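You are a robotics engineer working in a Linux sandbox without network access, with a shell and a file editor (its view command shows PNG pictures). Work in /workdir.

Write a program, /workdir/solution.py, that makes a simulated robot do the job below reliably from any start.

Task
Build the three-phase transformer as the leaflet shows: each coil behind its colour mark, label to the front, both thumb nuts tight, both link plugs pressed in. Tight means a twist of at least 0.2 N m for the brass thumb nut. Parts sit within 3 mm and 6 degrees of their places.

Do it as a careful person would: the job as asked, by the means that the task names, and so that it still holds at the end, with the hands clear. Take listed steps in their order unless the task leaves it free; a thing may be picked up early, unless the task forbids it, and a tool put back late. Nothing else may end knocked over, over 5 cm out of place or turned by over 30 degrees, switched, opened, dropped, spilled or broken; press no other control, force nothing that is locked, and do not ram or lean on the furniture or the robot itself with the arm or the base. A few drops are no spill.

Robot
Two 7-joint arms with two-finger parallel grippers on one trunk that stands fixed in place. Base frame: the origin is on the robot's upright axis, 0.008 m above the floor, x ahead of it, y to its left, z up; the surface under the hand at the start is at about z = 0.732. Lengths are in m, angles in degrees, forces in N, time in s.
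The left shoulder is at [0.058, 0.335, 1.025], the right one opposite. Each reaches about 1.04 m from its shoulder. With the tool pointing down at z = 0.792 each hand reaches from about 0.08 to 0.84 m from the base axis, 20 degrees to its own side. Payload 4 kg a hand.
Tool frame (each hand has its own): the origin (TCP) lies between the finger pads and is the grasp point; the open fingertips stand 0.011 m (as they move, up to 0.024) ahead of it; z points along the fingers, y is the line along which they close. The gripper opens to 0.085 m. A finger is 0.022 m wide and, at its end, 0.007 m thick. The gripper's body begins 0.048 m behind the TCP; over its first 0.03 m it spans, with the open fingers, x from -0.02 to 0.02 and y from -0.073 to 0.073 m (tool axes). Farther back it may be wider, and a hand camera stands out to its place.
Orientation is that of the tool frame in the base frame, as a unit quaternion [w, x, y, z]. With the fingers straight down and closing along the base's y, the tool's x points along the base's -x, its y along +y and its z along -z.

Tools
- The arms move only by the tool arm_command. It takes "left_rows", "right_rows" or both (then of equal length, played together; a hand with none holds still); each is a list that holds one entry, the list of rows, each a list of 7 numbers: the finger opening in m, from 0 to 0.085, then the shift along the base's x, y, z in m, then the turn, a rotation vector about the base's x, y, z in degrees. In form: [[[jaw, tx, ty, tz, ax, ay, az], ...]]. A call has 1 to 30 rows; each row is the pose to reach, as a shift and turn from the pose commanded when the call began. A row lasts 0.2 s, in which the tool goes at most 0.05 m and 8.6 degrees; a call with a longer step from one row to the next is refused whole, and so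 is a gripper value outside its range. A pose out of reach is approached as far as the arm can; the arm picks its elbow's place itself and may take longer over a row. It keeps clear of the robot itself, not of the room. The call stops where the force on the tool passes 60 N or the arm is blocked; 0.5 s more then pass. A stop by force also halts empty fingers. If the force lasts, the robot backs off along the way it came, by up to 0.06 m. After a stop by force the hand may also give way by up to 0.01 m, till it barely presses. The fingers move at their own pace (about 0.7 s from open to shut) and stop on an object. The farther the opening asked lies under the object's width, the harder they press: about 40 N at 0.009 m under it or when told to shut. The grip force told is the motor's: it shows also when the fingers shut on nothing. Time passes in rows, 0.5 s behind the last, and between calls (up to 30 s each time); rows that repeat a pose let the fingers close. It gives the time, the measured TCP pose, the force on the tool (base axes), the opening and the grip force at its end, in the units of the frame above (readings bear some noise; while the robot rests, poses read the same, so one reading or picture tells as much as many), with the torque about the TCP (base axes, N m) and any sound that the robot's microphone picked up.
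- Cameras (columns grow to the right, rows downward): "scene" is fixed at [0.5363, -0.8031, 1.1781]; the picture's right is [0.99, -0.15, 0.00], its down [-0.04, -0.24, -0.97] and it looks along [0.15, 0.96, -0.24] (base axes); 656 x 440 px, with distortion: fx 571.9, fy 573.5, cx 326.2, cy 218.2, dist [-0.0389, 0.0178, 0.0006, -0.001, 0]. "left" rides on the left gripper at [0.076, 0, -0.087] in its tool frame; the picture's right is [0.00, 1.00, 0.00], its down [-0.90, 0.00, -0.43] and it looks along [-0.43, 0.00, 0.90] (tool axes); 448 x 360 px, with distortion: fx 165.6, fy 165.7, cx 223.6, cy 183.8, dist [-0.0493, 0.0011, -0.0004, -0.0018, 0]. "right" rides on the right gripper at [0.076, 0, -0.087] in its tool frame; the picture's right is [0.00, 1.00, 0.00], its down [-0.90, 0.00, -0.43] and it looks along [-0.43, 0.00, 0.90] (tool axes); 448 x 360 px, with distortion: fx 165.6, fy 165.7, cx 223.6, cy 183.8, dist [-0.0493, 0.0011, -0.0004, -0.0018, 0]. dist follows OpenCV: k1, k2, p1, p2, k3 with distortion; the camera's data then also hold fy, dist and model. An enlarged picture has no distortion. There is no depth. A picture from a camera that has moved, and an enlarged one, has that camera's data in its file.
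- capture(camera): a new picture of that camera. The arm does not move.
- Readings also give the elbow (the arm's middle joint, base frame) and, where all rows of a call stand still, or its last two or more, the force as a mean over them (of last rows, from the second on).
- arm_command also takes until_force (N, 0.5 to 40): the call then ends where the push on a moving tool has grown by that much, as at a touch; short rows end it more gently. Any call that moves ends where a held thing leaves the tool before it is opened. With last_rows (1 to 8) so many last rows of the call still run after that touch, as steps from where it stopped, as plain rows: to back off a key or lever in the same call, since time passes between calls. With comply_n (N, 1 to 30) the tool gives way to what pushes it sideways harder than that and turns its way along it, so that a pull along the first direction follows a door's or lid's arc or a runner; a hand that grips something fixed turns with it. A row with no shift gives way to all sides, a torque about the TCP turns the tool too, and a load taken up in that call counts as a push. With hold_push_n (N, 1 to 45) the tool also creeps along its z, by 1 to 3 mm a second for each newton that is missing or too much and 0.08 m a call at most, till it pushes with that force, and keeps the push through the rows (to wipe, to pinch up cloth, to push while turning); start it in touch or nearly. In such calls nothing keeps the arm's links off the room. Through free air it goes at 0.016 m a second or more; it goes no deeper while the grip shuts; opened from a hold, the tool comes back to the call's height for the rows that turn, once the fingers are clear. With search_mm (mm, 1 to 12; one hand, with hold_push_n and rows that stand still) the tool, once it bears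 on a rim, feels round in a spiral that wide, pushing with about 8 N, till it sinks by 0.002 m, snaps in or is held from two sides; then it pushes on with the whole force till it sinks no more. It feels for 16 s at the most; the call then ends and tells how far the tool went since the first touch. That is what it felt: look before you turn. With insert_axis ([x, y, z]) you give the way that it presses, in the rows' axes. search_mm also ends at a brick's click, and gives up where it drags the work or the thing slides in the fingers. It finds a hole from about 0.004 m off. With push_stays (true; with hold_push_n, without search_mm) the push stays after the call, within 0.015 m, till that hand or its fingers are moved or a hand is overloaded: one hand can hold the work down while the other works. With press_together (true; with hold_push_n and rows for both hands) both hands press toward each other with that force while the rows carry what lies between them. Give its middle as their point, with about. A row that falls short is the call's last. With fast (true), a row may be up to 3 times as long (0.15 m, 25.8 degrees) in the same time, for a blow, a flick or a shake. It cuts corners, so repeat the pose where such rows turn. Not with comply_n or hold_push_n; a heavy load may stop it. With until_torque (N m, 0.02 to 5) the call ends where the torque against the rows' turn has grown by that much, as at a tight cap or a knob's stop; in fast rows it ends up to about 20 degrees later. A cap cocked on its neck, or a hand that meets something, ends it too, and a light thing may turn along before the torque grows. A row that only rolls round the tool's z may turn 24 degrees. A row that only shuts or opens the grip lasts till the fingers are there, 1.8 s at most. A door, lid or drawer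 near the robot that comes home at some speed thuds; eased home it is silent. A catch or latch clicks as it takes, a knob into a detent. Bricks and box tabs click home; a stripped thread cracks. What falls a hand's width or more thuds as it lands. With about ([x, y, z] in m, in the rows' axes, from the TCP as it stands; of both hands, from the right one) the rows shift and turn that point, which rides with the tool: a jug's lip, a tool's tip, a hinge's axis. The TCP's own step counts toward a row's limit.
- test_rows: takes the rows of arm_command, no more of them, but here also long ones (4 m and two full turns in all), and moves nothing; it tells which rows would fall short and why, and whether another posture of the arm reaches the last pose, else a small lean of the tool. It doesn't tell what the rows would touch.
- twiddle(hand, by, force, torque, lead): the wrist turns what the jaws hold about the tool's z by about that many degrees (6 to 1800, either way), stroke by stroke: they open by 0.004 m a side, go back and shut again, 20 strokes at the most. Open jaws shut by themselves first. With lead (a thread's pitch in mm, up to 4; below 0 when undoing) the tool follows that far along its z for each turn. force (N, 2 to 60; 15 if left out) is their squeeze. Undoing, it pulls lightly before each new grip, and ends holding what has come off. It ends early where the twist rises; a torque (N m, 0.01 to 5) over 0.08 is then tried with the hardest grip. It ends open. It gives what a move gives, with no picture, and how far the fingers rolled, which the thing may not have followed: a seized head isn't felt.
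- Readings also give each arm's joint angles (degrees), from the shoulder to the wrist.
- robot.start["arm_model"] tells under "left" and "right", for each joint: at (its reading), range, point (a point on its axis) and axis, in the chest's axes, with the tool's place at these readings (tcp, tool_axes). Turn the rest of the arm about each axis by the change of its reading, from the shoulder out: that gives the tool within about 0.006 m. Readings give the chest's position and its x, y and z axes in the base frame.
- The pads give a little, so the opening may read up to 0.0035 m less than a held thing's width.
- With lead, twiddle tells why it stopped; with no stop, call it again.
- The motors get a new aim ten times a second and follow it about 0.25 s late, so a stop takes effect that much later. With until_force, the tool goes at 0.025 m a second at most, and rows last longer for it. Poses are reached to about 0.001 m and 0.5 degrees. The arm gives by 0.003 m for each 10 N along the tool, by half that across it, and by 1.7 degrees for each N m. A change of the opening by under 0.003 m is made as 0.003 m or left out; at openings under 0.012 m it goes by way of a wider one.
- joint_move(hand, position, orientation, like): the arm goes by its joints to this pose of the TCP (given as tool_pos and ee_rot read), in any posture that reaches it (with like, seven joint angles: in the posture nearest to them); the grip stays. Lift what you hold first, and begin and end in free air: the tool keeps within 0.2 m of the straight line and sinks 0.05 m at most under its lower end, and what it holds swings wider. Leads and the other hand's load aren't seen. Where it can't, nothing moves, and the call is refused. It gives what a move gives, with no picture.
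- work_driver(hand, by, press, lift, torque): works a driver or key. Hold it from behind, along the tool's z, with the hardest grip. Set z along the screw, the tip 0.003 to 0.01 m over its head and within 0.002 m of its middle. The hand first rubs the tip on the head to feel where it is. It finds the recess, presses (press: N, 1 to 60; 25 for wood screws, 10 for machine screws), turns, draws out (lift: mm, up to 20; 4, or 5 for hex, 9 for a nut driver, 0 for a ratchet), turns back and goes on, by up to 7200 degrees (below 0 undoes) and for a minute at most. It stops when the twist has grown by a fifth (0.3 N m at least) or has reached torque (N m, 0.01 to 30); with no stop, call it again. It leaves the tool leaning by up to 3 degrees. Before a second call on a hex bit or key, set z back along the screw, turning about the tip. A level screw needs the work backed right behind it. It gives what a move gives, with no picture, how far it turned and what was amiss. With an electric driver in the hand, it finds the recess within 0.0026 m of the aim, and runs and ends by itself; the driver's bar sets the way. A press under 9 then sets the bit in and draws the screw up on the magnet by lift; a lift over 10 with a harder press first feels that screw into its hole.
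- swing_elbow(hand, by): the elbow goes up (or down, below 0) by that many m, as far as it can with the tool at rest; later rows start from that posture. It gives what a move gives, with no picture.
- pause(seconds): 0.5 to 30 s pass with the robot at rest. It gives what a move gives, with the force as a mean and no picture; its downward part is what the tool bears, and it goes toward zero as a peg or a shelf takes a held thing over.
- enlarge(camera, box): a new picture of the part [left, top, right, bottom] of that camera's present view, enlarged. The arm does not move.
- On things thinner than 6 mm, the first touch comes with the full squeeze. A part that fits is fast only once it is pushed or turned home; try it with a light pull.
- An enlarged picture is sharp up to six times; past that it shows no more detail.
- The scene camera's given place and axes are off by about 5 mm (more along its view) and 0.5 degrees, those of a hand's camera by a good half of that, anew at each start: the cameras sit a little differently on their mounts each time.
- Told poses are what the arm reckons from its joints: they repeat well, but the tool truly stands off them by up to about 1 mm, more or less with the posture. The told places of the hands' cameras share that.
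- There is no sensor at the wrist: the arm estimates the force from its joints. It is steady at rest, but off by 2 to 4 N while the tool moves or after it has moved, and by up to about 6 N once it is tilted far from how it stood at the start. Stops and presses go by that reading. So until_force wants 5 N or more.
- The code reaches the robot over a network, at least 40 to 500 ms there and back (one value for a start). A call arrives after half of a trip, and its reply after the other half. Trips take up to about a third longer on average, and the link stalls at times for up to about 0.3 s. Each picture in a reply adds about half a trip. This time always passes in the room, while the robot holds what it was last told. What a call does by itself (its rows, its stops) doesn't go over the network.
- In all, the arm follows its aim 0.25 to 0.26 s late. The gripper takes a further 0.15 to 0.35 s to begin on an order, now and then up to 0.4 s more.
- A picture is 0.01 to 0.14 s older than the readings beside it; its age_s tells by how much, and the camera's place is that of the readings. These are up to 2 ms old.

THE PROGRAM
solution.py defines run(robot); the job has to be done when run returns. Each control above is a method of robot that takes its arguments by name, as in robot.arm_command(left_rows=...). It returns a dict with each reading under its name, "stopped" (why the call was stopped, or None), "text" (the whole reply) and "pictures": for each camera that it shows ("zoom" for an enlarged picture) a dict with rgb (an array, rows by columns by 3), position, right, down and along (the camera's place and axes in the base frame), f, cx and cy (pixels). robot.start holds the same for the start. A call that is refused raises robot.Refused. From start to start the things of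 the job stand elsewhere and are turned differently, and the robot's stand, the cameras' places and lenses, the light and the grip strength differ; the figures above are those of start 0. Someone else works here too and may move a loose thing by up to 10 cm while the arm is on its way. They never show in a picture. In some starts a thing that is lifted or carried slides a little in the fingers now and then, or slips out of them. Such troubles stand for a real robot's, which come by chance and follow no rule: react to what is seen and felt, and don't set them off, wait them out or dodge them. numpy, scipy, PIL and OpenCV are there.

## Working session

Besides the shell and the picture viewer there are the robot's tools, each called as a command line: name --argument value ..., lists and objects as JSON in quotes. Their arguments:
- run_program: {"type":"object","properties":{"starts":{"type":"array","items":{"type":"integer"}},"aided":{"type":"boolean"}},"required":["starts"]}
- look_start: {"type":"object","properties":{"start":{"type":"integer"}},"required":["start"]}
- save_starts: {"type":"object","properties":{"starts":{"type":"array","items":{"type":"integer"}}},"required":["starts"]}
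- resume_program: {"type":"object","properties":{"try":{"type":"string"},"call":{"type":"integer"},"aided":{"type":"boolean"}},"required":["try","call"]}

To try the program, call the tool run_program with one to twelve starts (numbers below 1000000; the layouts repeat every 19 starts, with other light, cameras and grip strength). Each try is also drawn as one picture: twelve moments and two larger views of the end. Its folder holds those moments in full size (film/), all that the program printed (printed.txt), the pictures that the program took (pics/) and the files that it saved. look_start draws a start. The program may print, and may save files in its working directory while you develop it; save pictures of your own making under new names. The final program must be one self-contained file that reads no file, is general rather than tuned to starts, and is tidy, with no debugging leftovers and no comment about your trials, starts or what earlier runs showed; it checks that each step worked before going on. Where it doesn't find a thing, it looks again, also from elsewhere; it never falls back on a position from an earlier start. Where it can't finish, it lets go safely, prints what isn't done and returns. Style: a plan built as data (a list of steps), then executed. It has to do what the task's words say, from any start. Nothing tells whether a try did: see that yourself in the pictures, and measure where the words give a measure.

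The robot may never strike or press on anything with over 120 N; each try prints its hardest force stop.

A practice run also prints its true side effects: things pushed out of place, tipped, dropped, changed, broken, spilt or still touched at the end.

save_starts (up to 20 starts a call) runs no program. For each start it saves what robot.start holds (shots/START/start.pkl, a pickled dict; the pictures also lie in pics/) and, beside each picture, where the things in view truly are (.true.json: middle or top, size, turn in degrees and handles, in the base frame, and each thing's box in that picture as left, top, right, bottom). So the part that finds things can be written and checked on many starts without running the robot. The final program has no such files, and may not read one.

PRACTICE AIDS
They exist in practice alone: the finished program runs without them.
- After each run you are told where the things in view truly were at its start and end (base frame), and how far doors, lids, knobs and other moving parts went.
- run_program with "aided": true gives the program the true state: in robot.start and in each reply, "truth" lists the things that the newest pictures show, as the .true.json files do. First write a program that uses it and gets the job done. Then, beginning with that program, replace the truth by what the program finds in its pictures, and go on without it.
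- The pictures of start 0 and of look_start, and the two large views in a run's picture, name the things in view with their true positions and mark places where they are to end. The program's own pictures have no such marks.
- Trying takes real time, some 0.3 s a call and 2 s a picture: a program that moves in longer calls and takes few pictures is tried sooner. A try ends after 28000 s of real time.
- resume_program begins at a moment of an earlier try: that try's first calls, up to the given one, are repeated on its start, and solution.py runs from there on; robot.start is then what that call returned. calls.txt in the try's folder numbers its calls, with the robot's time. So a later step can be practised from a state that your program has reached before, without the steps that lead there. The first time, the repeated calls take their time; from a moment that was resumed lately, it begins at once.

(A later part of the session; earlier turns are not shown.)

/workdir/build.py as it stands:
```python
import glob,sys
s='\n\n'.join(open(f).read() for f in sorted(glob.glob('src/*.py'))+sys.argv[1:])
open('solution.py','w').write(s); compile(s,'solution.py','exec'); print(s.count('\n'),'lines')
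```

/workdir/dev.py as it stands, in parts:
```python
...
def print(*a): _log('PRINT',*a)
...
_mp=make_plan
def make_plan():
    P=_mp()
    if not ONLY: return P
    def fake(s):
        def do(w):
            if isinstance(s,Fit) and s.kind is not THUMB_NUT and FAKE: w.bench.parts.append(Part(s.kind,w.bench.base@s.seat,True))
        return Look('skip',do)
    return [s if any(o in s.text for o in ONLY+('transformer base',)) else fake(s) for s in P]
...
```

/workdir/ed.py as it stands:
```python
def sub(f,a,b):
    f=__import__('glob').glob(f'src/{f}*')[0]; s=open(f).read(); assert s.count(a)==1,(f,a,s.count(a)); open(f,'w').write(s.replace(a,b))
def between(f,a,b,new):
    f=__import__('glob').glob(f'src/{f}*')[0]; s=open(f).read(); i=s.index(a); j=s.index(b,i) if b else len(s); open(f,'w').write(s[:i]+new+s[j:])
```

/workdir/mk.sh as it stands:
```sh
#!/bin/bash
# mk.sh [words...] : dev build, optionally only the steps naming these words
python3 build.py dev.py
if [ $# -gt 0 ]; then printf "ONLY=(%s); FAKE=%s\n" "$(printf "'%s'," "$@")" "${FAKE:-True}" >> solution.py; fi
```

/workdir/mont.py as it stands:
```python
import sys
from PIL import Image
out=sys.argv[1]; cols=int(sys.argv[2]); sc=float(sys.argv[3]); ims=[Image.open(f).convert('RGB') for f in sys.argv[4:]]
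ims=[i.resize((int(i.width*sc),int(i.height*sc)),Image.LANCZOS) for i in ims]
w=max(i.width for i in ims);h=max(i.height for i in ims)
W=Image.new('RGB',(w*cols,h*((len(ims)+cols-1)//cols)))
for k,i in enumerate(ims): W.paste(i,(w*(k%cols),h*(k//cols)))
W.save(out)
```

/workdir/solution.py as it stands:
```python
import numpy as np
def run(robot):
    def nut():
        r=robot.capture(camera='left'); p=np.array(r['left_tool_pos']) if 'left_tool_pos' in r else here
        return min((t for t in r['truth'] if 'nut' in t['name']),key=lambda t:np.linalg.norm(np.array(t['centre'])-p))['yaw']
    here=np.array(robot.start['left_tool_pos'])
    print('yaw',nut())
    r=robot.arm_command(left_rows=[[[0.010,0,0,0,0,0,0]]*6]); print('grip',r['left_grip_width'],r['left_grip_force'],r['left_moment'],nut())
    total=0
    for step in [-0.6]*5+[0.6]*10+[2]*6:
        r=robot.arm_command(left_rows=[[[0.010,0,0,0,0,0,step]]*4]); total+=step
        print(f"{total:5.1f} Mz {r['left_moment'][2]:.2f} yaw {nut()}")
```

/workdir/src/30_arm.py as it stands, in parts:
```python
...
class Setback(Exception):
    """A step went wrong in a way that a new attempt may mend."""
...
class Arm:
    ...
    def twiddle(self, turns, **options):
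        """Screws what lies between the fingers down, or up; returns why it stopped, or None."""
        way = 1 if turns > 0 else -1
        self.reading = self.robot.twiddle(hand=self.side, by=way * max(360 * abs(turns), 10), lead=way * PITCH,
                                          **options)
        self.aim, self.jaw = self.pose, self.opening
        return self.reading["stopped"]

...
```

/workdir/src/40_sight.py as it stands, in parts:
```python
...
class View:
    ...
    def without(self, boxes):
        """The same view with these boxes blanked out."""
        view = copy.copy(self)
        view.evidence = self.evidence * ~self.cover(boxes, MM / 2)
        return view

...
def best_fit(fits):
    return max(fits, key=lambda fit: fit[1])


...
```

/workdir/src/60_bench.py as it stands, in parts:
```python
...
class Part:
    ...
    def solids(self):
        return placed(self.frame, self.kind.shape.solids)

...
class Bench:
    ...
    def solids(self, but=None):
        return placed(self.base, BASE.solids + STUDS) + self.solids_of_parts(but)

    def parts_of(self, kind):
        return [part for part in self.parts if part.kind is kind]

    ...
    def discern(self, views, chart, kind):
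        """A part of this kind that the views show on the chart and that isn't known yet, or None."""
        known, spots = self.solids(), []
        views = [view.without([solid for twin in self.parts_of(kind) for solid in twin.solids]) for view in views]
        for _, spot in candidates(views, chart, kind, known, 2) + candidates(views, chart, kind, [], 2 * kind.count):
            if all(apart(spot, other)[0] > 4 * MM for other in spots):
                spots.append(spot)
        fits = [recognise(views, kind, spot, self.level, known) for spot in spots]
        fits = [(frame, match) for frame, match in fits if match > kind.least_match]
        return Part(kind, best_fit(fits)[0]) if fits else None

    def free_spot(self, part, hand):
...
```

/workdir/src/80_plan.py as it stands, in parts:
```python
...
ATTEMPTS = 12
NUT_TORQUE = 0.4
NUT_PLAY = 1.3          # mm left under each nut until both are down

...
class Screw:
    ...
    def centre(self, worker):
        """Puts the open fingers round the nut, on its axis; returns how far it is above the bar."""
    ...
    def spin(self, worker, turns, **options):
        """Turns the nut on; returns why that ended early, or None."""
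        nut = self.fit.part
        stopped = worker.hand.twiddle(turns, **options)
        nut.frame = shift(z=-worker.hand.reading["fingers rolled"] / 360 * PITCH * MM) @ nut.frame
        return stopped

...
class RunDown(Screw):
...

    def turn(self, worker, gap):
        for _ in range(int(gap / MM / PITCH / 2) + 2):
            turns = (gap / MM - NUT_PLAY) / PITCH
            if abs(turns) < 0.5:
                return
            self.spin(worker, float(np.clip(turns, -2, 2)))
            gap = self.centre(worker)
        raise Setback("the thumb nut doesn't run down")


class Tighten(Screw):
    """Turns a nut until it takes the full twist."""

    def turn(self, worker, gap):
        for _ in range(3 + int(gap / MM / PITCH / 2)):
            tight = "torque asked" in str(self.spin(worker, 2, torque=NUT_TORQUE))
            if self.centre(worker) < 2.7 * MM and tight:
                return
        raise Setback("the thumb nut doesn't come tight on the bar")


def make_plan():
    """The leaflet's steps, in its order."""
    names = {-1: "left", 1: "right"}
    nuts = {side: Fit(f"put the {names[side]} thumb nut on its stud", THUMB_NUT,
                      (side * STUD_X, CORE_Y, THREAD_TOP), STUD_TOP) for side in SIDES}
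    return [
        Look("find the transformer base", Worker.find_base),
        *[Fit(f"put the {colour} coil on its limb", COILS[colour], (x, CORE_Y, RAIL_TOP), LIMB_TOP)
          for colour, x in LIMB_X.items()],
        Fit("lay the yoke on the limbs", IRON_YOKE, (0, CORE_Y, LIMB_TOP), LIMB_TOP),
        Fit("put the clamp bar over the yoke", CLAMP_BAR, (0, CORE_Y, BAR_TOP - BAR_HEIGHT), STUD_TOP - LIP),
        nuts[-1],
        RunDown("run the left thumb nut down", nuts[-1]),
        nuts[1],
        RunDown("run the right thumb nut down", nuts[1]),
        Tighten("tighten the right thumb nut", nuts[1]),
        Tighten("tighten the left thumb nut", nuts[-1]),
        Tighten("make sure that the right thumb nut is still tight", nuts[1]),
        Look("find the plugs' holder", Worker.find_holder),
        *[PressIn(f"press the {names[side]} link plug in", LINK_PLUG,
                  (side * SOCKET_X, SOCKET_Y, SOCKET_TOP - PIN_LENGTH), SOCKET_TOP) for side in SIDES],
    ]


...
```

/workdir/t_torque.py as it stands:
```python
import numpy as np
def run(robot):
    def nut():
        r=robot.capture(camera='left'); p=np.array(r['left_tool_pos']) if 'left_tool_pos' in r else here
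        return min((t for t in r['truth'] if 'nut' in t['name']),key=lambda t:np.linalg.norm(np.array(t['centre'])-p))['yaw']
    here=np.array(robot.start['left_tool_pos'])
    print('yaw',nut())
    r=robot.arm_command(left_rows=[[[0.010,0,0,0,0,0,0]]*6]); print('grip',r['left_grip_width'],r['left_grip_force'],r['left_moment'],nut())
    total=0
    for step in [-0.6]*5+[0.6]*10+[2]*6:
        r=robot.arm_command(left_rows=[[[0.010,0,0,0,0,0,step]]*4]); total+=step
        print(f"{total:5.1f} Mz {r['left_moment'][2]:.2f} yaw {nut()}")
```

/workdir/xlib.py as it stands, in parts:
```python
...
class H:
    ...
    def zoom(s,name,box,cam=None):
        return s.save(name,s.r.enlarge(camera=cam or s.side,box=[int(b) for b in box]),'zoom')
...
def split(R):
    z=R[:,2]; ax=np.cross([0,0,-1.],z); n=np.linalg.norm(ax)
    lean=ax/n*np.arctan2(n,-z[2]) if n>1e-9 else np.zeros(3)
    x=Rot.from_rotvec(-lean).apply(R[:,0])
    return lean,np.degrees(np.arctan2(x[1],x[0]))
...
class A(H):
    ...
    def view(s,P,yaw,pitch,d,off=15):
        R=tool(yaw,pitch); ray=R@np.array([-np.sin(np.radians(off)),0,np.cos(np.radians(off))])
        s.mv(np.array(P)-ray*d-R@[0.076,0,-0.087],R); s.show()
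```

resume_program --try "019_start12" --call 253 --aided true

```text
start 12: the program ran to its end; ended at 1017 s after 45 calls; force stops 0; side effects: tf nut0 is still touched; picture: runs/020_start12/film.png
truly, at the start (base frame, m): yellow coil middle [0.631, 0.465, 0.758], turned -72.0 degrees; green coil middle [0.769, 0.428, 0.758], turned -27.0 degrees; red coil middle [0.513, 0.473, 0.758], turned -71.0 degrees; iron yoke middle [0.605, 0.586, 0.744], turned -146.0 degrees; clamp bar middle [0.819, 0.225, 0.739], turned -63.0 degrees; brass thumb nut middle [0.701, 0.106, 0.74], turned -86.0 degrees; link plug middle [0.6, 0.112, 0.758], turned -83.0 degrees; brass thumb nut middle [0.765, 0.075, 0.74], turned 153.0 degrees; link plug middle [0.649, 0.118, 0.758], turned -83.0 degrees; transformer base middle [0.628, 0.302, 0.799], turned -83.0 degrees
truly, at the end (base frame, m): yellow coil middle [0.641, 0.366, 0.796], turned -83.0 degrees; green coil middle [0.648, 0.305, 0.796], turned -83.0 degrees; red coil middle [0.654, 0.242, 0.796], turned -83.0 degrees; iron yoke middle [0.649, 0.304, 0.838], turned 96.0 degrees; clamp bar middle [0.649, 0.305, 0.847], turned -83.0 degrees; brass thumb nut middle [0.636, 0.4, 0.863], turned 163.0 degrees; link plug middle [0.6, 0.112, 0.758], turned -83.0 degrees; brass thumb nut middle [0.659, 0.208, 0.863], turned 19.0 degrees; link plug middle [0.649, 0.118, 0.758], turned -83.0 degrees; transformer base middle [0.628, 0.302, 0.799], turned -83.0 degrees; leaflet middle [0.974, 0.343, 0.865], turned -83.0 degrees; orange terminal block middle [0.675, 0.007, 0.747], turned -90.0 degrees; fuse cartridge middle [0.747, 0.014, 0.757], turned -83.0 degrees; green terminal block middle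 [0.603, -0.001, 0.747], turned -77.0 degrees; porcelain fuse cap middle [0.819, 0.026, 0.753], turned -3.0 degrees
yaw 152.0
grip 0.0252 42.8 [-0.35, 0.05, -0.02] 152.0
 -0.6 Mz 0.16 yaw 151.0
 -1.2 Mz 0.34 yaw 151.0
 -1.8 Mz 0.22 yaw 151.0
 -2.4 Mz 0.28 yaw 151.0
 -3.0 Mz 0.40 yaw 151.0
 -2.4 Mz 0.14 yaw 151.0
 -1.8 Mz -0.05 yaw 151.0
 -1.2 Mz -0.10 yaw 152.0
 -0.6 Mz 0.10 yaw 151.0
  0.0 Mz -0.08 yaw 152.0
  0.6 Mz 0.01 yaw 152.0
  1.2 Mz -0.12 yaw 152.0
  1.8 Mz -0.21 yaw 152.0
  2.4 Mz -0.08 yaw 152.0
  3.0 Mz -0.14 yaw 152.0
  5.0 Mz -0.14 yaw 154.0
  7.0 Mz -0.10 yaw 155.0
  9.0 Mz -0.14 yaw 157.0
 11.0 Mz -0.09 yaw 159.0
 13.0 Mz -0.18 yaw 161.0
 15.0 Mz -0.38 yaw 163.0
```

```bash
cd /workdir && sed -i 's/for step in .*:/for step in [-3]*16+[6]*30:/' t_torque.py && cp t_torque.py solution.py
```

```text
(no output)
```

resume_program --try "019_start12" --call 253 --aided true

```text
start 12: the program ran to its end; ended at 1070 s after 95 calls; force stops 0; side effects: tf nut0 is still touched; picture: runs/021_start12/film.png
truly, at the start (base frame, m): yellow coil middle [0.631, 0.465, 0.758], turned -72.0 degrees; green coil middle [0.769, 0.428, 0.758], turned -27.0 degrees; red coil middle [0.513, 0.473, 0.758], turned -71.0 degrees; iron yoke middle [0.605, 0.586, 0.744], turned -146.0 degrees; clamp bar middle [0.819, 0.225, 0.739], turned -63.0 degrees; brass thumb nut middle [0.701, 0.106, 0.74], turned -86.0 degrees; link plug middle [0.6, 0.112, 0.758], turned -83.0 degrees; brass thumb nut middle [0.765, 0.075, 0.74], turned 153.0 degrees; link plug middle [0.649, 0.118, 0.758], turned -83.0 degrees; transformer base middle [0.628, 0.302, 0.799], turned -83.0 degrees
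truly, at the end (base frame, m): yellow coil middle [0.641, 0.365, 0.796], turned -83.0 degrees; green coil middle [0.648, 0.304, 0.796], turned -83.0 degrees; red coil middle [0.654, 0.242, 0.796], turned -83.0 degrees; iron yoke middle [0.649, 0.304, 0.838], turned 97.0 degrees; clamp bar middle [0.649, 0.304, 0.848], turned -83.0 degrees; brass thumb nut middle [0.636, 0.4, 0.863], turned -29.0 degrees; link plug middle [0.6, 0.112, 0.758], turned -83.0 degrees; brass thumb nut middle [0.659, 0.208, 0.863], turned 19.0 degrees; link plug middle [0.649, 0.118, 0.758], turned -83.0 degrees; transformer base middle [0.628, 0.302, 0.799], turned -83.0 degrees; leaflet middle [0.974, 0.343, 0.865], turned -83.0 degrees; orange terminal block middle [0.675, 0.007, 0.747], turned -90.0 degrees; fuse cartridge middle [0.747, 0.014, 0.757], turned -83.0 degrees; green terminal block middle [0.603, -0.001, 0.747], turned -77.0 degrees; porcelain fuse cap middle [0.819, 0.026, 0.753], turned -3.0 degrees
yaw 152.0
grip 0.0252 42.8 [-0.29, 0.06, -0.13] 152.0
 -3.0 Mz 0.28 yaw 151.0
 -6.0 Mz 0.24 yaw 151.0
 -9.0 Mz 0.08 yaw 151.0
-12.0 Mz 0.06 yaw 151.0
-15.0 Mz -0.16 yaw 151.0
-18.0 Mz 0.00 yaw 151.0
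-21.0 Mz 0.06 yaw 151.0
-24.0 Mz 0.06 yaw 151.0
-27.0 Mz 0.24 yaw 151.0
-30.0 Mz 0.29 yaw 151.0
-33.0 Mz 0.32 yaw 151.0
-36.0 Mz 0.30 yaw 151.0
-39.0 Mz 0.09 yaw 151.0
-42.0 Mz 0.17 yaw 151.0
-45.0 Mz 0.05 yaw 151.0
-48.0 Mz -0.06 yaw 151.0
-42.0 Mz -0.18 yaw 157.0
-36.0 Mz -0.29 yaw 163.0
-30.0 Mz -0.18 yaw 169.0
-24.0 Mz -0.37 yaw 175.0
-18.0 Mz -0.24 yaw -179.0
-12.0 Mz -0.18 yaw -173.0
 -6.0 Mz -0.06 yaw -167.0
  0.0 Mz -0.20 yaw -161.0
  6.0 Mz -0.09 yaw -155.0
 12.0 Mz -0.15 yaw -150.0
 18.0 Mz -0.17 yaw -144.0
 24.0 Mz -0.07 yaw -138.0
 30.0 Mz -0.20 yaw -132.0
 36.0 Mz -0.09 yaw -126.0
 42.0 Mz -0.07 yaw -120.0
 48.0 Mz -0.12 yaw -114.0
 54.0 Mz -0.09 yaw -108.0
 60.0 Mz -0.18 yaw -102.0
 66.0 Mz -0.32 yaw -96.0
 72.0 Mz -0.12 yaw -90.0
 78.0 Mz -0.22 yaw -83.0
 84.0 Mz -0.03 yaw -78.0
 90.0 Mz -0.21 yaw -71.0
 96.0 Mz 0.08 yaw -65.0
102.0 Mz -0.06 yaw -59.0
108.0 Mz -0.19 yaw -53.0
114.0 Mz -0.08 yaw -47.0
120.0 Mz -0.11 yaw -41.0
126.0 Mz -0.17 yaw -35.0
132.0 Mz -0.13 yaw -29.0
```

```bash
cd /workdir && cat > t_torque.py <<'E'
import numpy as np
def run(robot):
    here=np.array(robot.start['left_tool_pos'])
    def nut():
        r=robot.capture(camera='left')
        return min((t for t in r['truth'] if 'nut' in t['name']),key=lambda t:np.linalg.norm(np.array(t['centre'])-here))['yaw']
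    def still(jaw,n): return np.array([robot.arm_command(left_rows=[[[jaw,0,0,0,0,0,0]]])['left_moment'][2] for _ in range(n)])
    r=robot.pause(seconds=3); print(r['text'])
    m=still(0.036,12); print('open',m,m.mean())
    r=robot.arm_command(left_rows=[[[0.0,0,0,0,0,0,0]]*8]); print(r['text'])
    m=still(0,12); print('shut',m,m.mean(),nut())
    for step in (-10,-20,-20,10):
        r=robot.arm_command(left_rows=[[[0.0,0,0,0,0,0,step]]]); m=still(0,12)
        print(step,r['left_moment'][2],m,round(m.mean(),2),nut())
E
cp t_torque.py solution.py
```

```text
(no output)
```

resume_program --try "019_start12" --call 253 --aided true

```text
start 12: the program ran to its end; ended at 1056 s after 83 calls; force stops 0; side effects: tf nut0 is still touched; picture: runs/022_start12/film.png
truly, at the start (base frame, m): yellow coil middle [0.631, 0.465, 0.758], turned -72.0 degrees; green coil middle [0.769, 0.428, 0.758], turned -27.0 degrees; red coil middle [0.513, 0.473, 0.758], turned -71.0 degrees; iron yoke middle [0.605, 0.586, 0.744], turned -146.0 degrees; clamp bar middle [0.819, 0.225, 0.739], turned -63.0 degrees; brass thumb nut middle [0.701, 0.106, 0.74], turned -86.0 degrees; link plug middle [0.6, 0.112, 0.758], turned -83.0 degrees; brass thumb nut middle [0.765, 0.075, 0.74], turned 153.0 degrees; link plug middle [0.649, 0.118, 0.758], turned -83.0 degrees; transformer base middle [0.628, 0.302, 0.799], turned -83.0 degrees
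truly, at the end (base frame, m): yellow coil middle [0.641, 0.365, 0.796], turned -83.0 degrees; green coil middle [0.648, 0.305, 0.796], turned -83.0 degrees; red coil middle [0.654, 0.242, 0.796], turned -83.0 degrees; iron yoke middle [0.649, 0.304, 0.838], turned 96.0 degrees; clamp bar middle [0.649, 0.305, 0.847], turned -83.0 degrees; brass thumb nut middle [0.636, 0.401, 0.863], turned 164.0 degrees; link plug middle [0.6, 0.112, 0.758], turned -83.0 degrees; brass thumb nut middle [0.659, 0.208, 0.863], turned 19.0 degrees; link plug middle [0.649, 0.118, 0.758], turned -83.0 degrees; transformer base middle [0.628, 0.302, 0.799], turned -83.0 degrees; leaflet middle [0.974, 0.343, 0.865], turned -83.0 degrees; orange terminal block middle [0.675, 0.007, 0.747], turned -90.0 degrees; fuse cartridge middle [0.747, 0.014, 0.757], turned -83.0 degrees; green terminal block middle [0.603, -0.001, 0.747], turned -77.0 degrees; porcelain fuse cap middle [0.819, 0.026, 0.753], turned -3.0 degrees
time: 972.2
left_tool_pos: [0.6367, 0.3999, 0.8823]
left_ee_rot: [0.0, -0.374, 0.927, 0.001]
left_contact_force: [0.7, -0.1, -0.6]
left_mean force: [0.74, -0.14, -0.62]
left_moment: [-0.15, 0.17, -0.07]
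left_grip_width: 0.0383
left_grip_force: 0.0
left_joint angles: [-21.8, 48.6, -30.7, 69.3, 24.3, 68.4, 127.0]
left_elbow: [0.3489, 0.4519, 1.3062]
right_tool_pos: [0.3604, -0.5001, 1.0494]
right_ee_rot: [0.0, 0.086, 0.996, 0.001]
right_contact_force: [-0.6, 1.6, 0.4]
right_mean force: [-0.47, 1.63, 0.34]
right_moment: [-0.36, -0.17, 0.09]
right_grip_width: 0.0853
right_grip_force: 0.0
right_joint angles: [21.3, 7.5, 58.5, 101.2, -6.7, 75.0, -151.2]
right_elbow: [0.119, -0.316, 1.441]
chest position: [-0.0002, -0.0002, 1.0249]
chest axes: [[1.0, 0.0, 0.0], [0.0, 1.0, 0.0], [0.0, 0.0, 1.0]]
open [-0.07 -0.07 -0.07 -0.07 -0.07 -0.07 -0.07 -0.06 -0.07 -0.08 -0.07 -0.07] -0.07
time: 987.8
left_tool_pos: [0.6365, 0.4, 0.8823]
left_ee_rot: [-0.001, -0.376, 0.927, 0.001]
left_contact_force: [-0.2, 0.6, -0.3]
left_mean force: [0.24, 0.29, 0.0]
left_moment: [-0.38, -0.02, 0.04]
left_grip_width: 0.0252
left_grip_force: 43.0
left_joint angles: [-21.8, 48.6, -30.6, 69.3, 24.3, 68.4, 126.8]
left_elbow: [0.3489, 0.4519, 1.3062]
right_tool_pos: [0.3604, -0.5001, 1.0494]
right_ee_rot: [0.0, 0.086, 0.996, 0.001]
right_contact_force: [-0.7, 1.6, 0.2]
right_mean force: [-0.53, 1.63, 0.35]
right_moment: [-0.38, -0.18, 0.08]
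right_grip_width: 0.0853
right_grip_force: 0.0
right_joint angles: [21.3, 7.5, 58.5, 101.2, -6.7, 75.0, -151.2]
right_elbow: [0.119, -0.316, 1.441]
left joints allow a turn about the tool's z of: [60.0, -350.0]
chest position: [-0.0002, -0.0002, 1.0249]
chest axes: [[1.0, 0.0, 0.0], [0.0, 1.0, 0.0], [0.0, 0.0, 1.0]]
shut [ 0.1   0.11  0.11  0.1   0.03  0.01 -0.02  0.    0.    0.01  0.02  0.06] 0.04416666666666667 151.0
-10 0.0 [-0.06  0.08 -0.17  0.   -0.11  0.08 -0.15 -0.17  0.05 -0.06 -0.19 -0.02] -0.06 151.0
-20 0.39 [0.38 0.35 0.34 0.38 0.34 0.24 0.17 0.06 0.06 0.12 0.32 0.34] 0.26 151.0
-20 0.06 [-0.15 -0.13 -0.02  0.04 -0.03 -0.09 -0.12 -0.16 -0.22 -0.22 -0.23 -0.05] -0.12 152.0
10 -0.34 [-0.12 -0.27 -0.14 -0.28 -0.08 -0.27 -0.07 -0.24 -0.15 -0.18 -0.2  -0.25] -0.19 164.0
```

```bash
cd /workdir && cat > t_torque.py <<'E'
import numpy as np
def run(robot):
    here=np.array(robot.start['left_tool_pos'])
    def nut():
        r=robot.capture(camera='left')
        return min((t for t in r['truth'] if 'nut' in t['name']),key=lambda t:np.linalg.norm(np.array(t['centre'])-here))['yaw']
    def j7(r): return r['left_joint angles'][6]
    r=robot.arm_command(left_rows=[[[0.036,0,0,0,0,0,20*k] for k in range(1,6)]]); j0=j7(r); print(j0)
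    def trial(jaw,T):
        robot.arm_command(left_rows=[[[jaw,0,0,0,0,0,0]]*4])
        r=robot.arm_command(left_rows=[[[jaw,0,0,0,0,0,-6*k] for k in range(1,16)]],until_torque=T); d=j7(r)-j0
        robot.arm_command(left_rows=[[[0.036,0,0,0,0,0,0]]*4+[[0.036,0,0,0,0,0,d*k/6] for k in range(1,7)]])
        return (round(d) if r['stopped'] else None),r.get('heard')
    for T in (0.1,0.2,0.3,0.4): print('free',T,[trial(0.036,T)[0] for _ in range(4)])
    for T in (0.2,0.3,0.4,0.5,0.6,0.8): print('nut',T,[trial(0,T)[0] for _ in range(4)],nut())
    for T in (0.5,0.6,0.8,1.1):
        r=robot.twiddle(hand='left',by=360,torque=T,force=60,lead=1); print('twiddle',T,r['stopped'],r['fingers rolled'],r['strokes'],r.get('heard'),nut())
E
cp t_torque.py solution.py
```

```text
(no output)
```

resume_program --try "019_start12" --call 253 --aided true

```text
start 12: the program ran to its end; ended at 1475 s after 135 calls; force stops 0; side effects: none; picture: runs/023_start12/film.png
truly, at the start (base frame, m): yellow coil middle [0.631, 0.465, 0.758], turned -72.0 degrees; green coil middle [0.769, 0.428, 0.758], turned -27.0 degrees; red coil middle [0.513, 0.473, 0.758], turned -71.0 degrees; iron yoke middle [0.605, 0.586, 0.744], turned -146.0 degrees; clamp bar middle [0.819, 0.225, 0.739], turned -63.0 degrees; brass thumb nut middle [0.701, 0.106, 0.74], turned -86.0 degrees; link plug middle [0.6, 0.112, 0.758], turned -83.0 degrees; brass thumb nut middle [0.765, 0.075, 0.74], turned 153.0 degrees; link plug middle [0.649, 0.118, 0.758], turned -83.0 degrees; transformer base middle [0.628, 0.302, 0.799], turned -83.0 degrees
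truly, at the end (base frame, m): yellow coil middle [0.641, 0.366, 0.796], turned -83.0 degrees; green coil middle [0.648, 0.305, 0.796], turned -83.0 degrees; red coil middle [0.654, 0.242, 0.796], turned -83.0 degrees; iron yoke middle [0.649, 0.304, 0.838], turned 96.0 degrees; clamp bar middle [0.649, 0.305, 0.847], turned -83.0 degrees; brass thumb nut middle [0.636, 0.4, 0.863], turned 151.0 degrees; link plug middle [0.6, 0.112, 0.758], turned -83.0 degrees; brass thumb nut middle [0.659, 0.208, 0.863], turned 21.0 degrees; link plug middle [0.649, 0.118, 0.758], turned -83.0 degrees; transformer base middle [0.628, 0.302, 0.799], turned -83.0 degrees; leaflet middle [0.974, 0.343, 0.865], turned -83.0 degrees; orange terminal block middle [0.675, 0.007, 0.747], turned -90.0 degrees; fuse cartridge middle [0.747, 0.014, 0.757], turned -83.0 degrees; green terminal block middle [0.603, -0.001, 0.747], turned -77.0 degrees; porcelain fuse cap middle [0.819, 0.026, 0.753], turned -3.0 degrees
64.9
free 0.1 [8, 5, 6, 10]
free 0.2 [None, None, None, None]
free 0.3 [None, None, None, None]
free 0.4 [None, None, None, None]
nut 0.2 [5, 4, 1, 0] 151.0
nut 0.3 [1, 27, 84, 26] 152.0
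nut 0.4 [28, 3, None, None] 151.0
nut 0.5 [None, None, 37, None] 151.0
nut 0.6 [60, None, None, None] 151.0
nut 0.8 [None, None, None, None] 151.0
twiddle 0.5 None 360.0 4 None 151.0
twiddle 0.6 the twist at the wrist rose to the torque asked for 299.0 4 None 152.0
twiddle 0.8 None 360.0 3 None 151.0
twiddle 1.1 None 360.0 3 None 151.0
```

```bash
cd /workdir && cat ed.py; cat > dist.py <<'E'
import re,sys,glob,collections,numpy as np
D=collections.defaultdict(list)
for g in sys.argv[1:]:
  for f in glob.glob(f'runs/{g}/log.txt'):
    for l in open(f):
        m=re.search(r'recognise ([a-z ]+) (\S+) col (\S+) at .* err \[(.*?)\] dyaw \S+ tilt (\S+)/(\S+)',l)
        if m and abs(float(m.group(3)))>0.02:
            e=np.linalg.norm([float(x) for x in m.group(4).split()])
            D[(m.group(1).split()[-1],e<4 and abs(float(m.group(5))-float(m.group(6)))<15)].append(float(m.group(2)))
for k in sorted(D):
    v=sorted(D[k]); print(k,len(v),v[:8] if k[1] else v[-8:])
E
python3 dist.py '018_*' '019_*'; grep -h "grip 14.0" runs/01[89]_*/log.txt | awk '{print $8}' | sort -n | tr '\n' ' '
```

```text
def sub(f,a,b):
    f=__import__('glob').glob(f'src/{f}*')[0]; s=open(f).read(); assert s.count(a)==1,(f,a,s.count(a)); open(f,'w').write(s.replace(a,b))
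def between(f,a,b,new):
    f=__import__('glob').glob(f'src/{f}*')[0]; s=open(f).read(); i=s.index(a); j=s.index(b,i) if b else len(s); open(f,'w').write(s[:i]+new+s[j:])
('bar', np.False_) 10 [1.21, 1.46, 1.5, 1.51, 1.66, 1.67, 1.71, 1.73]
('bar', True) 30 [1.71, 1.75, 1.77, 1.86, 1.86, 1.87, 1.87, 1.87]
('coil', np.False_) 13 [0.17, 0.18, 0.2, 0.23, 0.52, 0.54, 0.57, 0.73]
('coil', True) 81 [1.12, 1.28, 1.28, 1.35, 1.35, 1.35, 1.35, 1.36]
('nut', np.False_) 84 [0.71, 0.71, 0.71, 0.73, 0.73, 0.75, 0.8, 0.87]
('nut', True) 42 [1.01, 1.01, 1.32, 1.33, 1.37, 1.37, 1.37, 1.49]
('plug', np.False_) 8 [0.12, 0.19, 0.23, 0.29, 0.38, 0.38, 0.5, 1.52]
('plug', True) 96 [1.54, 1.54, 1.55, 1.56, 1.57, 1.57, 1.62, 1.62]
('yoke', np.False_) 2 [0.3, 0.94]
('yoke', True) 33 [1.59, 1.59, 1.59, 1.6, 1.6, 1.6, 1.6, 1.62]
0.1 39.0 39.2 39.3 39.4 39.4 39.7 39.7 39.8 39.9 40.5 40.7 40.7 40.9 41.5 41.9 42.6 42.7 42.8 43.0 43.1 43.3 46.6 46.8 49.0 50.2 51.2 51.2 51.2 51.7 52.2 
```

```bash
cd /workdir && grep -E "recognise clamp bar (1\.21|1\.46|1\.5[01]|1\.6[67]|1\.7[13])|recognise thumb nut 1.01|recognise link plug 1.52|recognise [a-z]+ coil 1.12" runs/01[89]_*/log.txt | sed -E 's/ +/ /g; s/runs.//; s/log.txt//' | cut -c1-170
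```

```text
018_start12/:[134 p59 t294] recognise clamp bar 1.73 col 0.94 at [815.9 231.9 738.2] err [-3.1 6.9 -0.8] dyaw -180 tilt 0/0
018_start12/:[157 p69 t343] recognise thumb nut 1.01 col 0.26 at [766. 74.7 739.2] err [ 1. -0.3 -0.8] dyaw -122 tilt 0/0
018_start12/:[157 p69 t343] recognise thumb nut 1.01 col 0.26 at [766. 74.7 739.2] err [ 1. -0.3 -0.8] dyaw -122 tilt 0/0
018_start17/:[138 p59 t286] recognise clamp bar 1.51 col 0.86 at [835.1 21.1 765.2] err [0.1 0.1 8.2] dyaw -179 tilt 180/0
018_start3/:[136 p57 t267] recognise clamp bar 1.66 col 0.97 at [752.4 309.1 747. ] err [ 0.4 -7.9 -1. ] dyaw 0 tilt 180/0
018_start4/:[100 p42 t207] recognise red coil 1.12 col 0.22 at [323.6 283.5 757.7] err [ 0.6 -0.5 -0.3] dyaw -0 tilt 0/0
018_start4/:[152 p64 t305] recognise clamp bar 1.50 col 0.90 at [722.6 270.6 738.4] err [ 0.6 -16.4 -1.6] dyaw 180 tilt 180/0
018_start7/:[167 p67 t328] recognise clamp bar 1.71 col 0.96 at [705.7 235.9 750.7] err [-1.3 6.9 -1.3] dyaw 1 tilt 180/0
019_start10/:[140 p59 t281] recognise clamp bar 1.71 col 0.84 at [835. 12.1 757. ] err [ 1. 1.1 -0. ] dyaw -0 tilt 0/0
019_start12/:[134 p59 t291] recognise clamp bar 1.67 col 0.91 at [820.4 224. 745.9] err [ 1.4 -1. 6.9] dyaw -180 tilt 5/0
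019_start15/:[131 p57 t260] recognise clamp bar 1.21 col 0.55 at [753.5 213.5 755.1] err [-14.5 -13.5 10.1] dyaw -0 tilt 87/0
019_start17/:[141 p59 t291] recognise clamp bar 1.46 col 0.87 at [835.1 21.1 764.2] err [0.1 0.1 7.2] dyaw -179 tilt 180/0
019_start5/:[323 p133 t1105] recognise link plug 1.52 col 0.92 at [376.9 178.2 758.3] err [-0.1 0.2 5.3] dyaw -1 tilt 101/90
```

```bash
cd /workdir && python3 - <<'E'
import glob,subprocess
def p(r,n): return sorted(glob.glob(f'runs/{r}/pics/*zoom.png'),key=lambda s:int(s.split('/')[-1].split('_')[0]))[n-1]
subprocess.run(['python3','mont.py','tmp/a.png','3','0.6',p('018_start12',68),p('018_start12',69),p('018_start4',41),p('018_start4',42),p('019_start17',58),p('019_start17',59)])
E
grep -A6 -E "^\[141 p59" runs/019_start17/log.txt | cut -c1-200
```

```text
[141 p59 t291] recognise clamp bar 1.77 col 0.96 at [835.   21.3 755. ] err [-0.   0.3 -2. ] dyaw -179 tilt 0/0
[141 p59 t291] recognise clamp bar 1.46 col 0.87 at [835.1  21.1 764.2] err [0.1 0.1 7.2] dyaw -179 tilt 180/0
[141 p59 t291] leg right last tips [ 2.7  0.  12.2] w 0.033 | pick lean 40 roll 60 tipped 8 | put lean 38 roll 45 3.1s
[158 p65 t342] mount right [-3.62, 3.6, -2.52, -0.24, 0.02, 0.14] base [684.8 127.4 749.4] -100.7 0.04
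[161 p66 t352] follow clamp bar 1.75 col 0.77 step(tool) [ 0.8 -0.   0.9 -0.2  0.  -0.2] at [835.2  22.5 754.9] err [ 0.2  1.5 -2.1] dyaw -179 tilt 0/0
[164 p66 t360] grip 21.0 -> 33.9 39.5 F [-0.8  0.4  0.5]
[168 p68 t366] follow clamp bar 1.26 col 0.36 step(tool) [-0.8 -0.1 -0.5  1.7  0.2  0.5] at [704.1 123.  914. ] err [ 0.1  1.  -1. ] dyaw -180 tilt 2/5
[169 p69 t366]    base 0.88 [-0.41, 0.5, 0.76, 0.02, 0.01, 0.0]
[170 p69 t370]   arm_command {'until_force': 15} | stop: None |  [701.3 113.3 907.9] F [1.0, 1.7, -1.4] M [-0.38, 0.08, 0.19] w 0.0336 39.7
```

View /workdir/tmp/a.png

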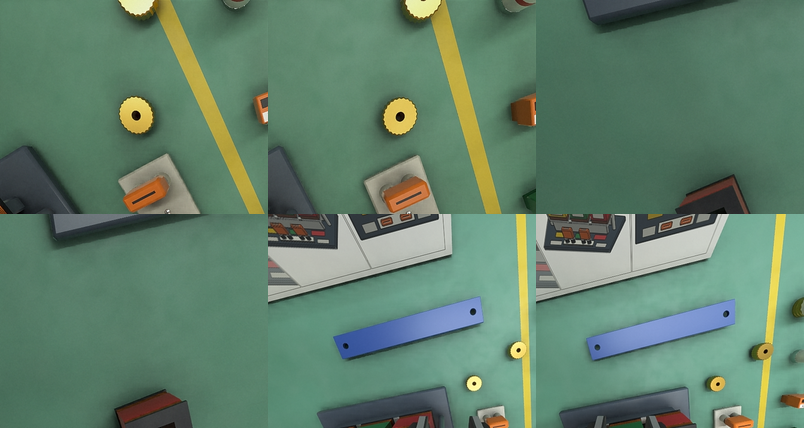

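```bash
cd /workdir && python3 - <<'E'
from ed import *
sub('60','''        known, spots = self.solids(), []
        views = [view.without([solid for twin in self.parts_of(kind) for solid in twin.solids]) for view in views]
''','''        known, twins, spots = self.solids(), self.parts_of(kind), []
        views = [view.without([solid for twin in twins for solid in twin.solids]) for view in views]
''')
sub('60','''        fits = [(frame, match) for frame, match in fits if match > kind.least_match]
        return Part(kind, best_fit(fits)[0]) if fits else None
''','''        fits = [(Part(kind, frame), match) for frame, match in fits if match > kind.least_match]
        fits = [fit for fit in fits if all(norm(fit[0].middle - twin.middle) > 0.01 for twin in twins)]
        return best_fit(fits)[0] if fits else None
''')
between('80','''    def turn(self, worker, gap):
        for _ in range(int(gap''','def make_plan','''    def turn(self, worker, gap):
        for _ in range(int(gap / MM / PITCH / 2) + 4):
            turns = (gap / MM - NUT_PLAY) / PITCH
            if abs(turns) < 0.6:
                return
            self.spin(worker, float(np.clip(turns, -2, 2)))
            gap = self.centre(worker)
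        raise Setback("the thumb nut doesn't run down")


class Tighten(Screw):
    """Turns a nut until it bears on the bar and takes the twist."""

    def turn(self, worker, gap):
        for torque in NUT_TORQUES[:1] * int(gap / MM / PITCH / 2) + NUT_TORQUES:
            tight = "torque asked" in str(self.spin(worker, 2, torque=torque))
            if self.centre(worker) < 2.7 * MM and tight:
                return
        raise Setback("the thumb nut doesn't come tight on the bar")


''')
sub('80','NUT_TORQUE = 0.4\nNUT_PLAY = 1.3          # mm left under each nut until both are down',
 'NUT_TORQUES = (0.4, 0.4, 0.4, 0.35, 0.3)    # N m, try by try: a weak grip slides before the full twist\nNUT_PLAY = 1.3                              # mm left under each nut until both are down')
sub('80','''        Tighten("tighten the right thumb nut", nuts[1]),
        Tighten("tighten the left thumb nut", nuts[-1]),
        Tighten("make sure that the right thumb nut is still tight", nuts[1]),
''','''        *[Tighten(f"tighten the {names[side]} thumb nut", nuts[side]) for side in SIDES[::-1]],
        *[Tighten(f"make sure that the {names[side]} thumb nut is still tight", nuts[side]) for side in SIDES[::-1]],
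''')
E
./mk.sh; rm -rf runs/00* runs/01[0-5]*; du -sh runs
```

```text
1894 lines
2.6G	runs
```

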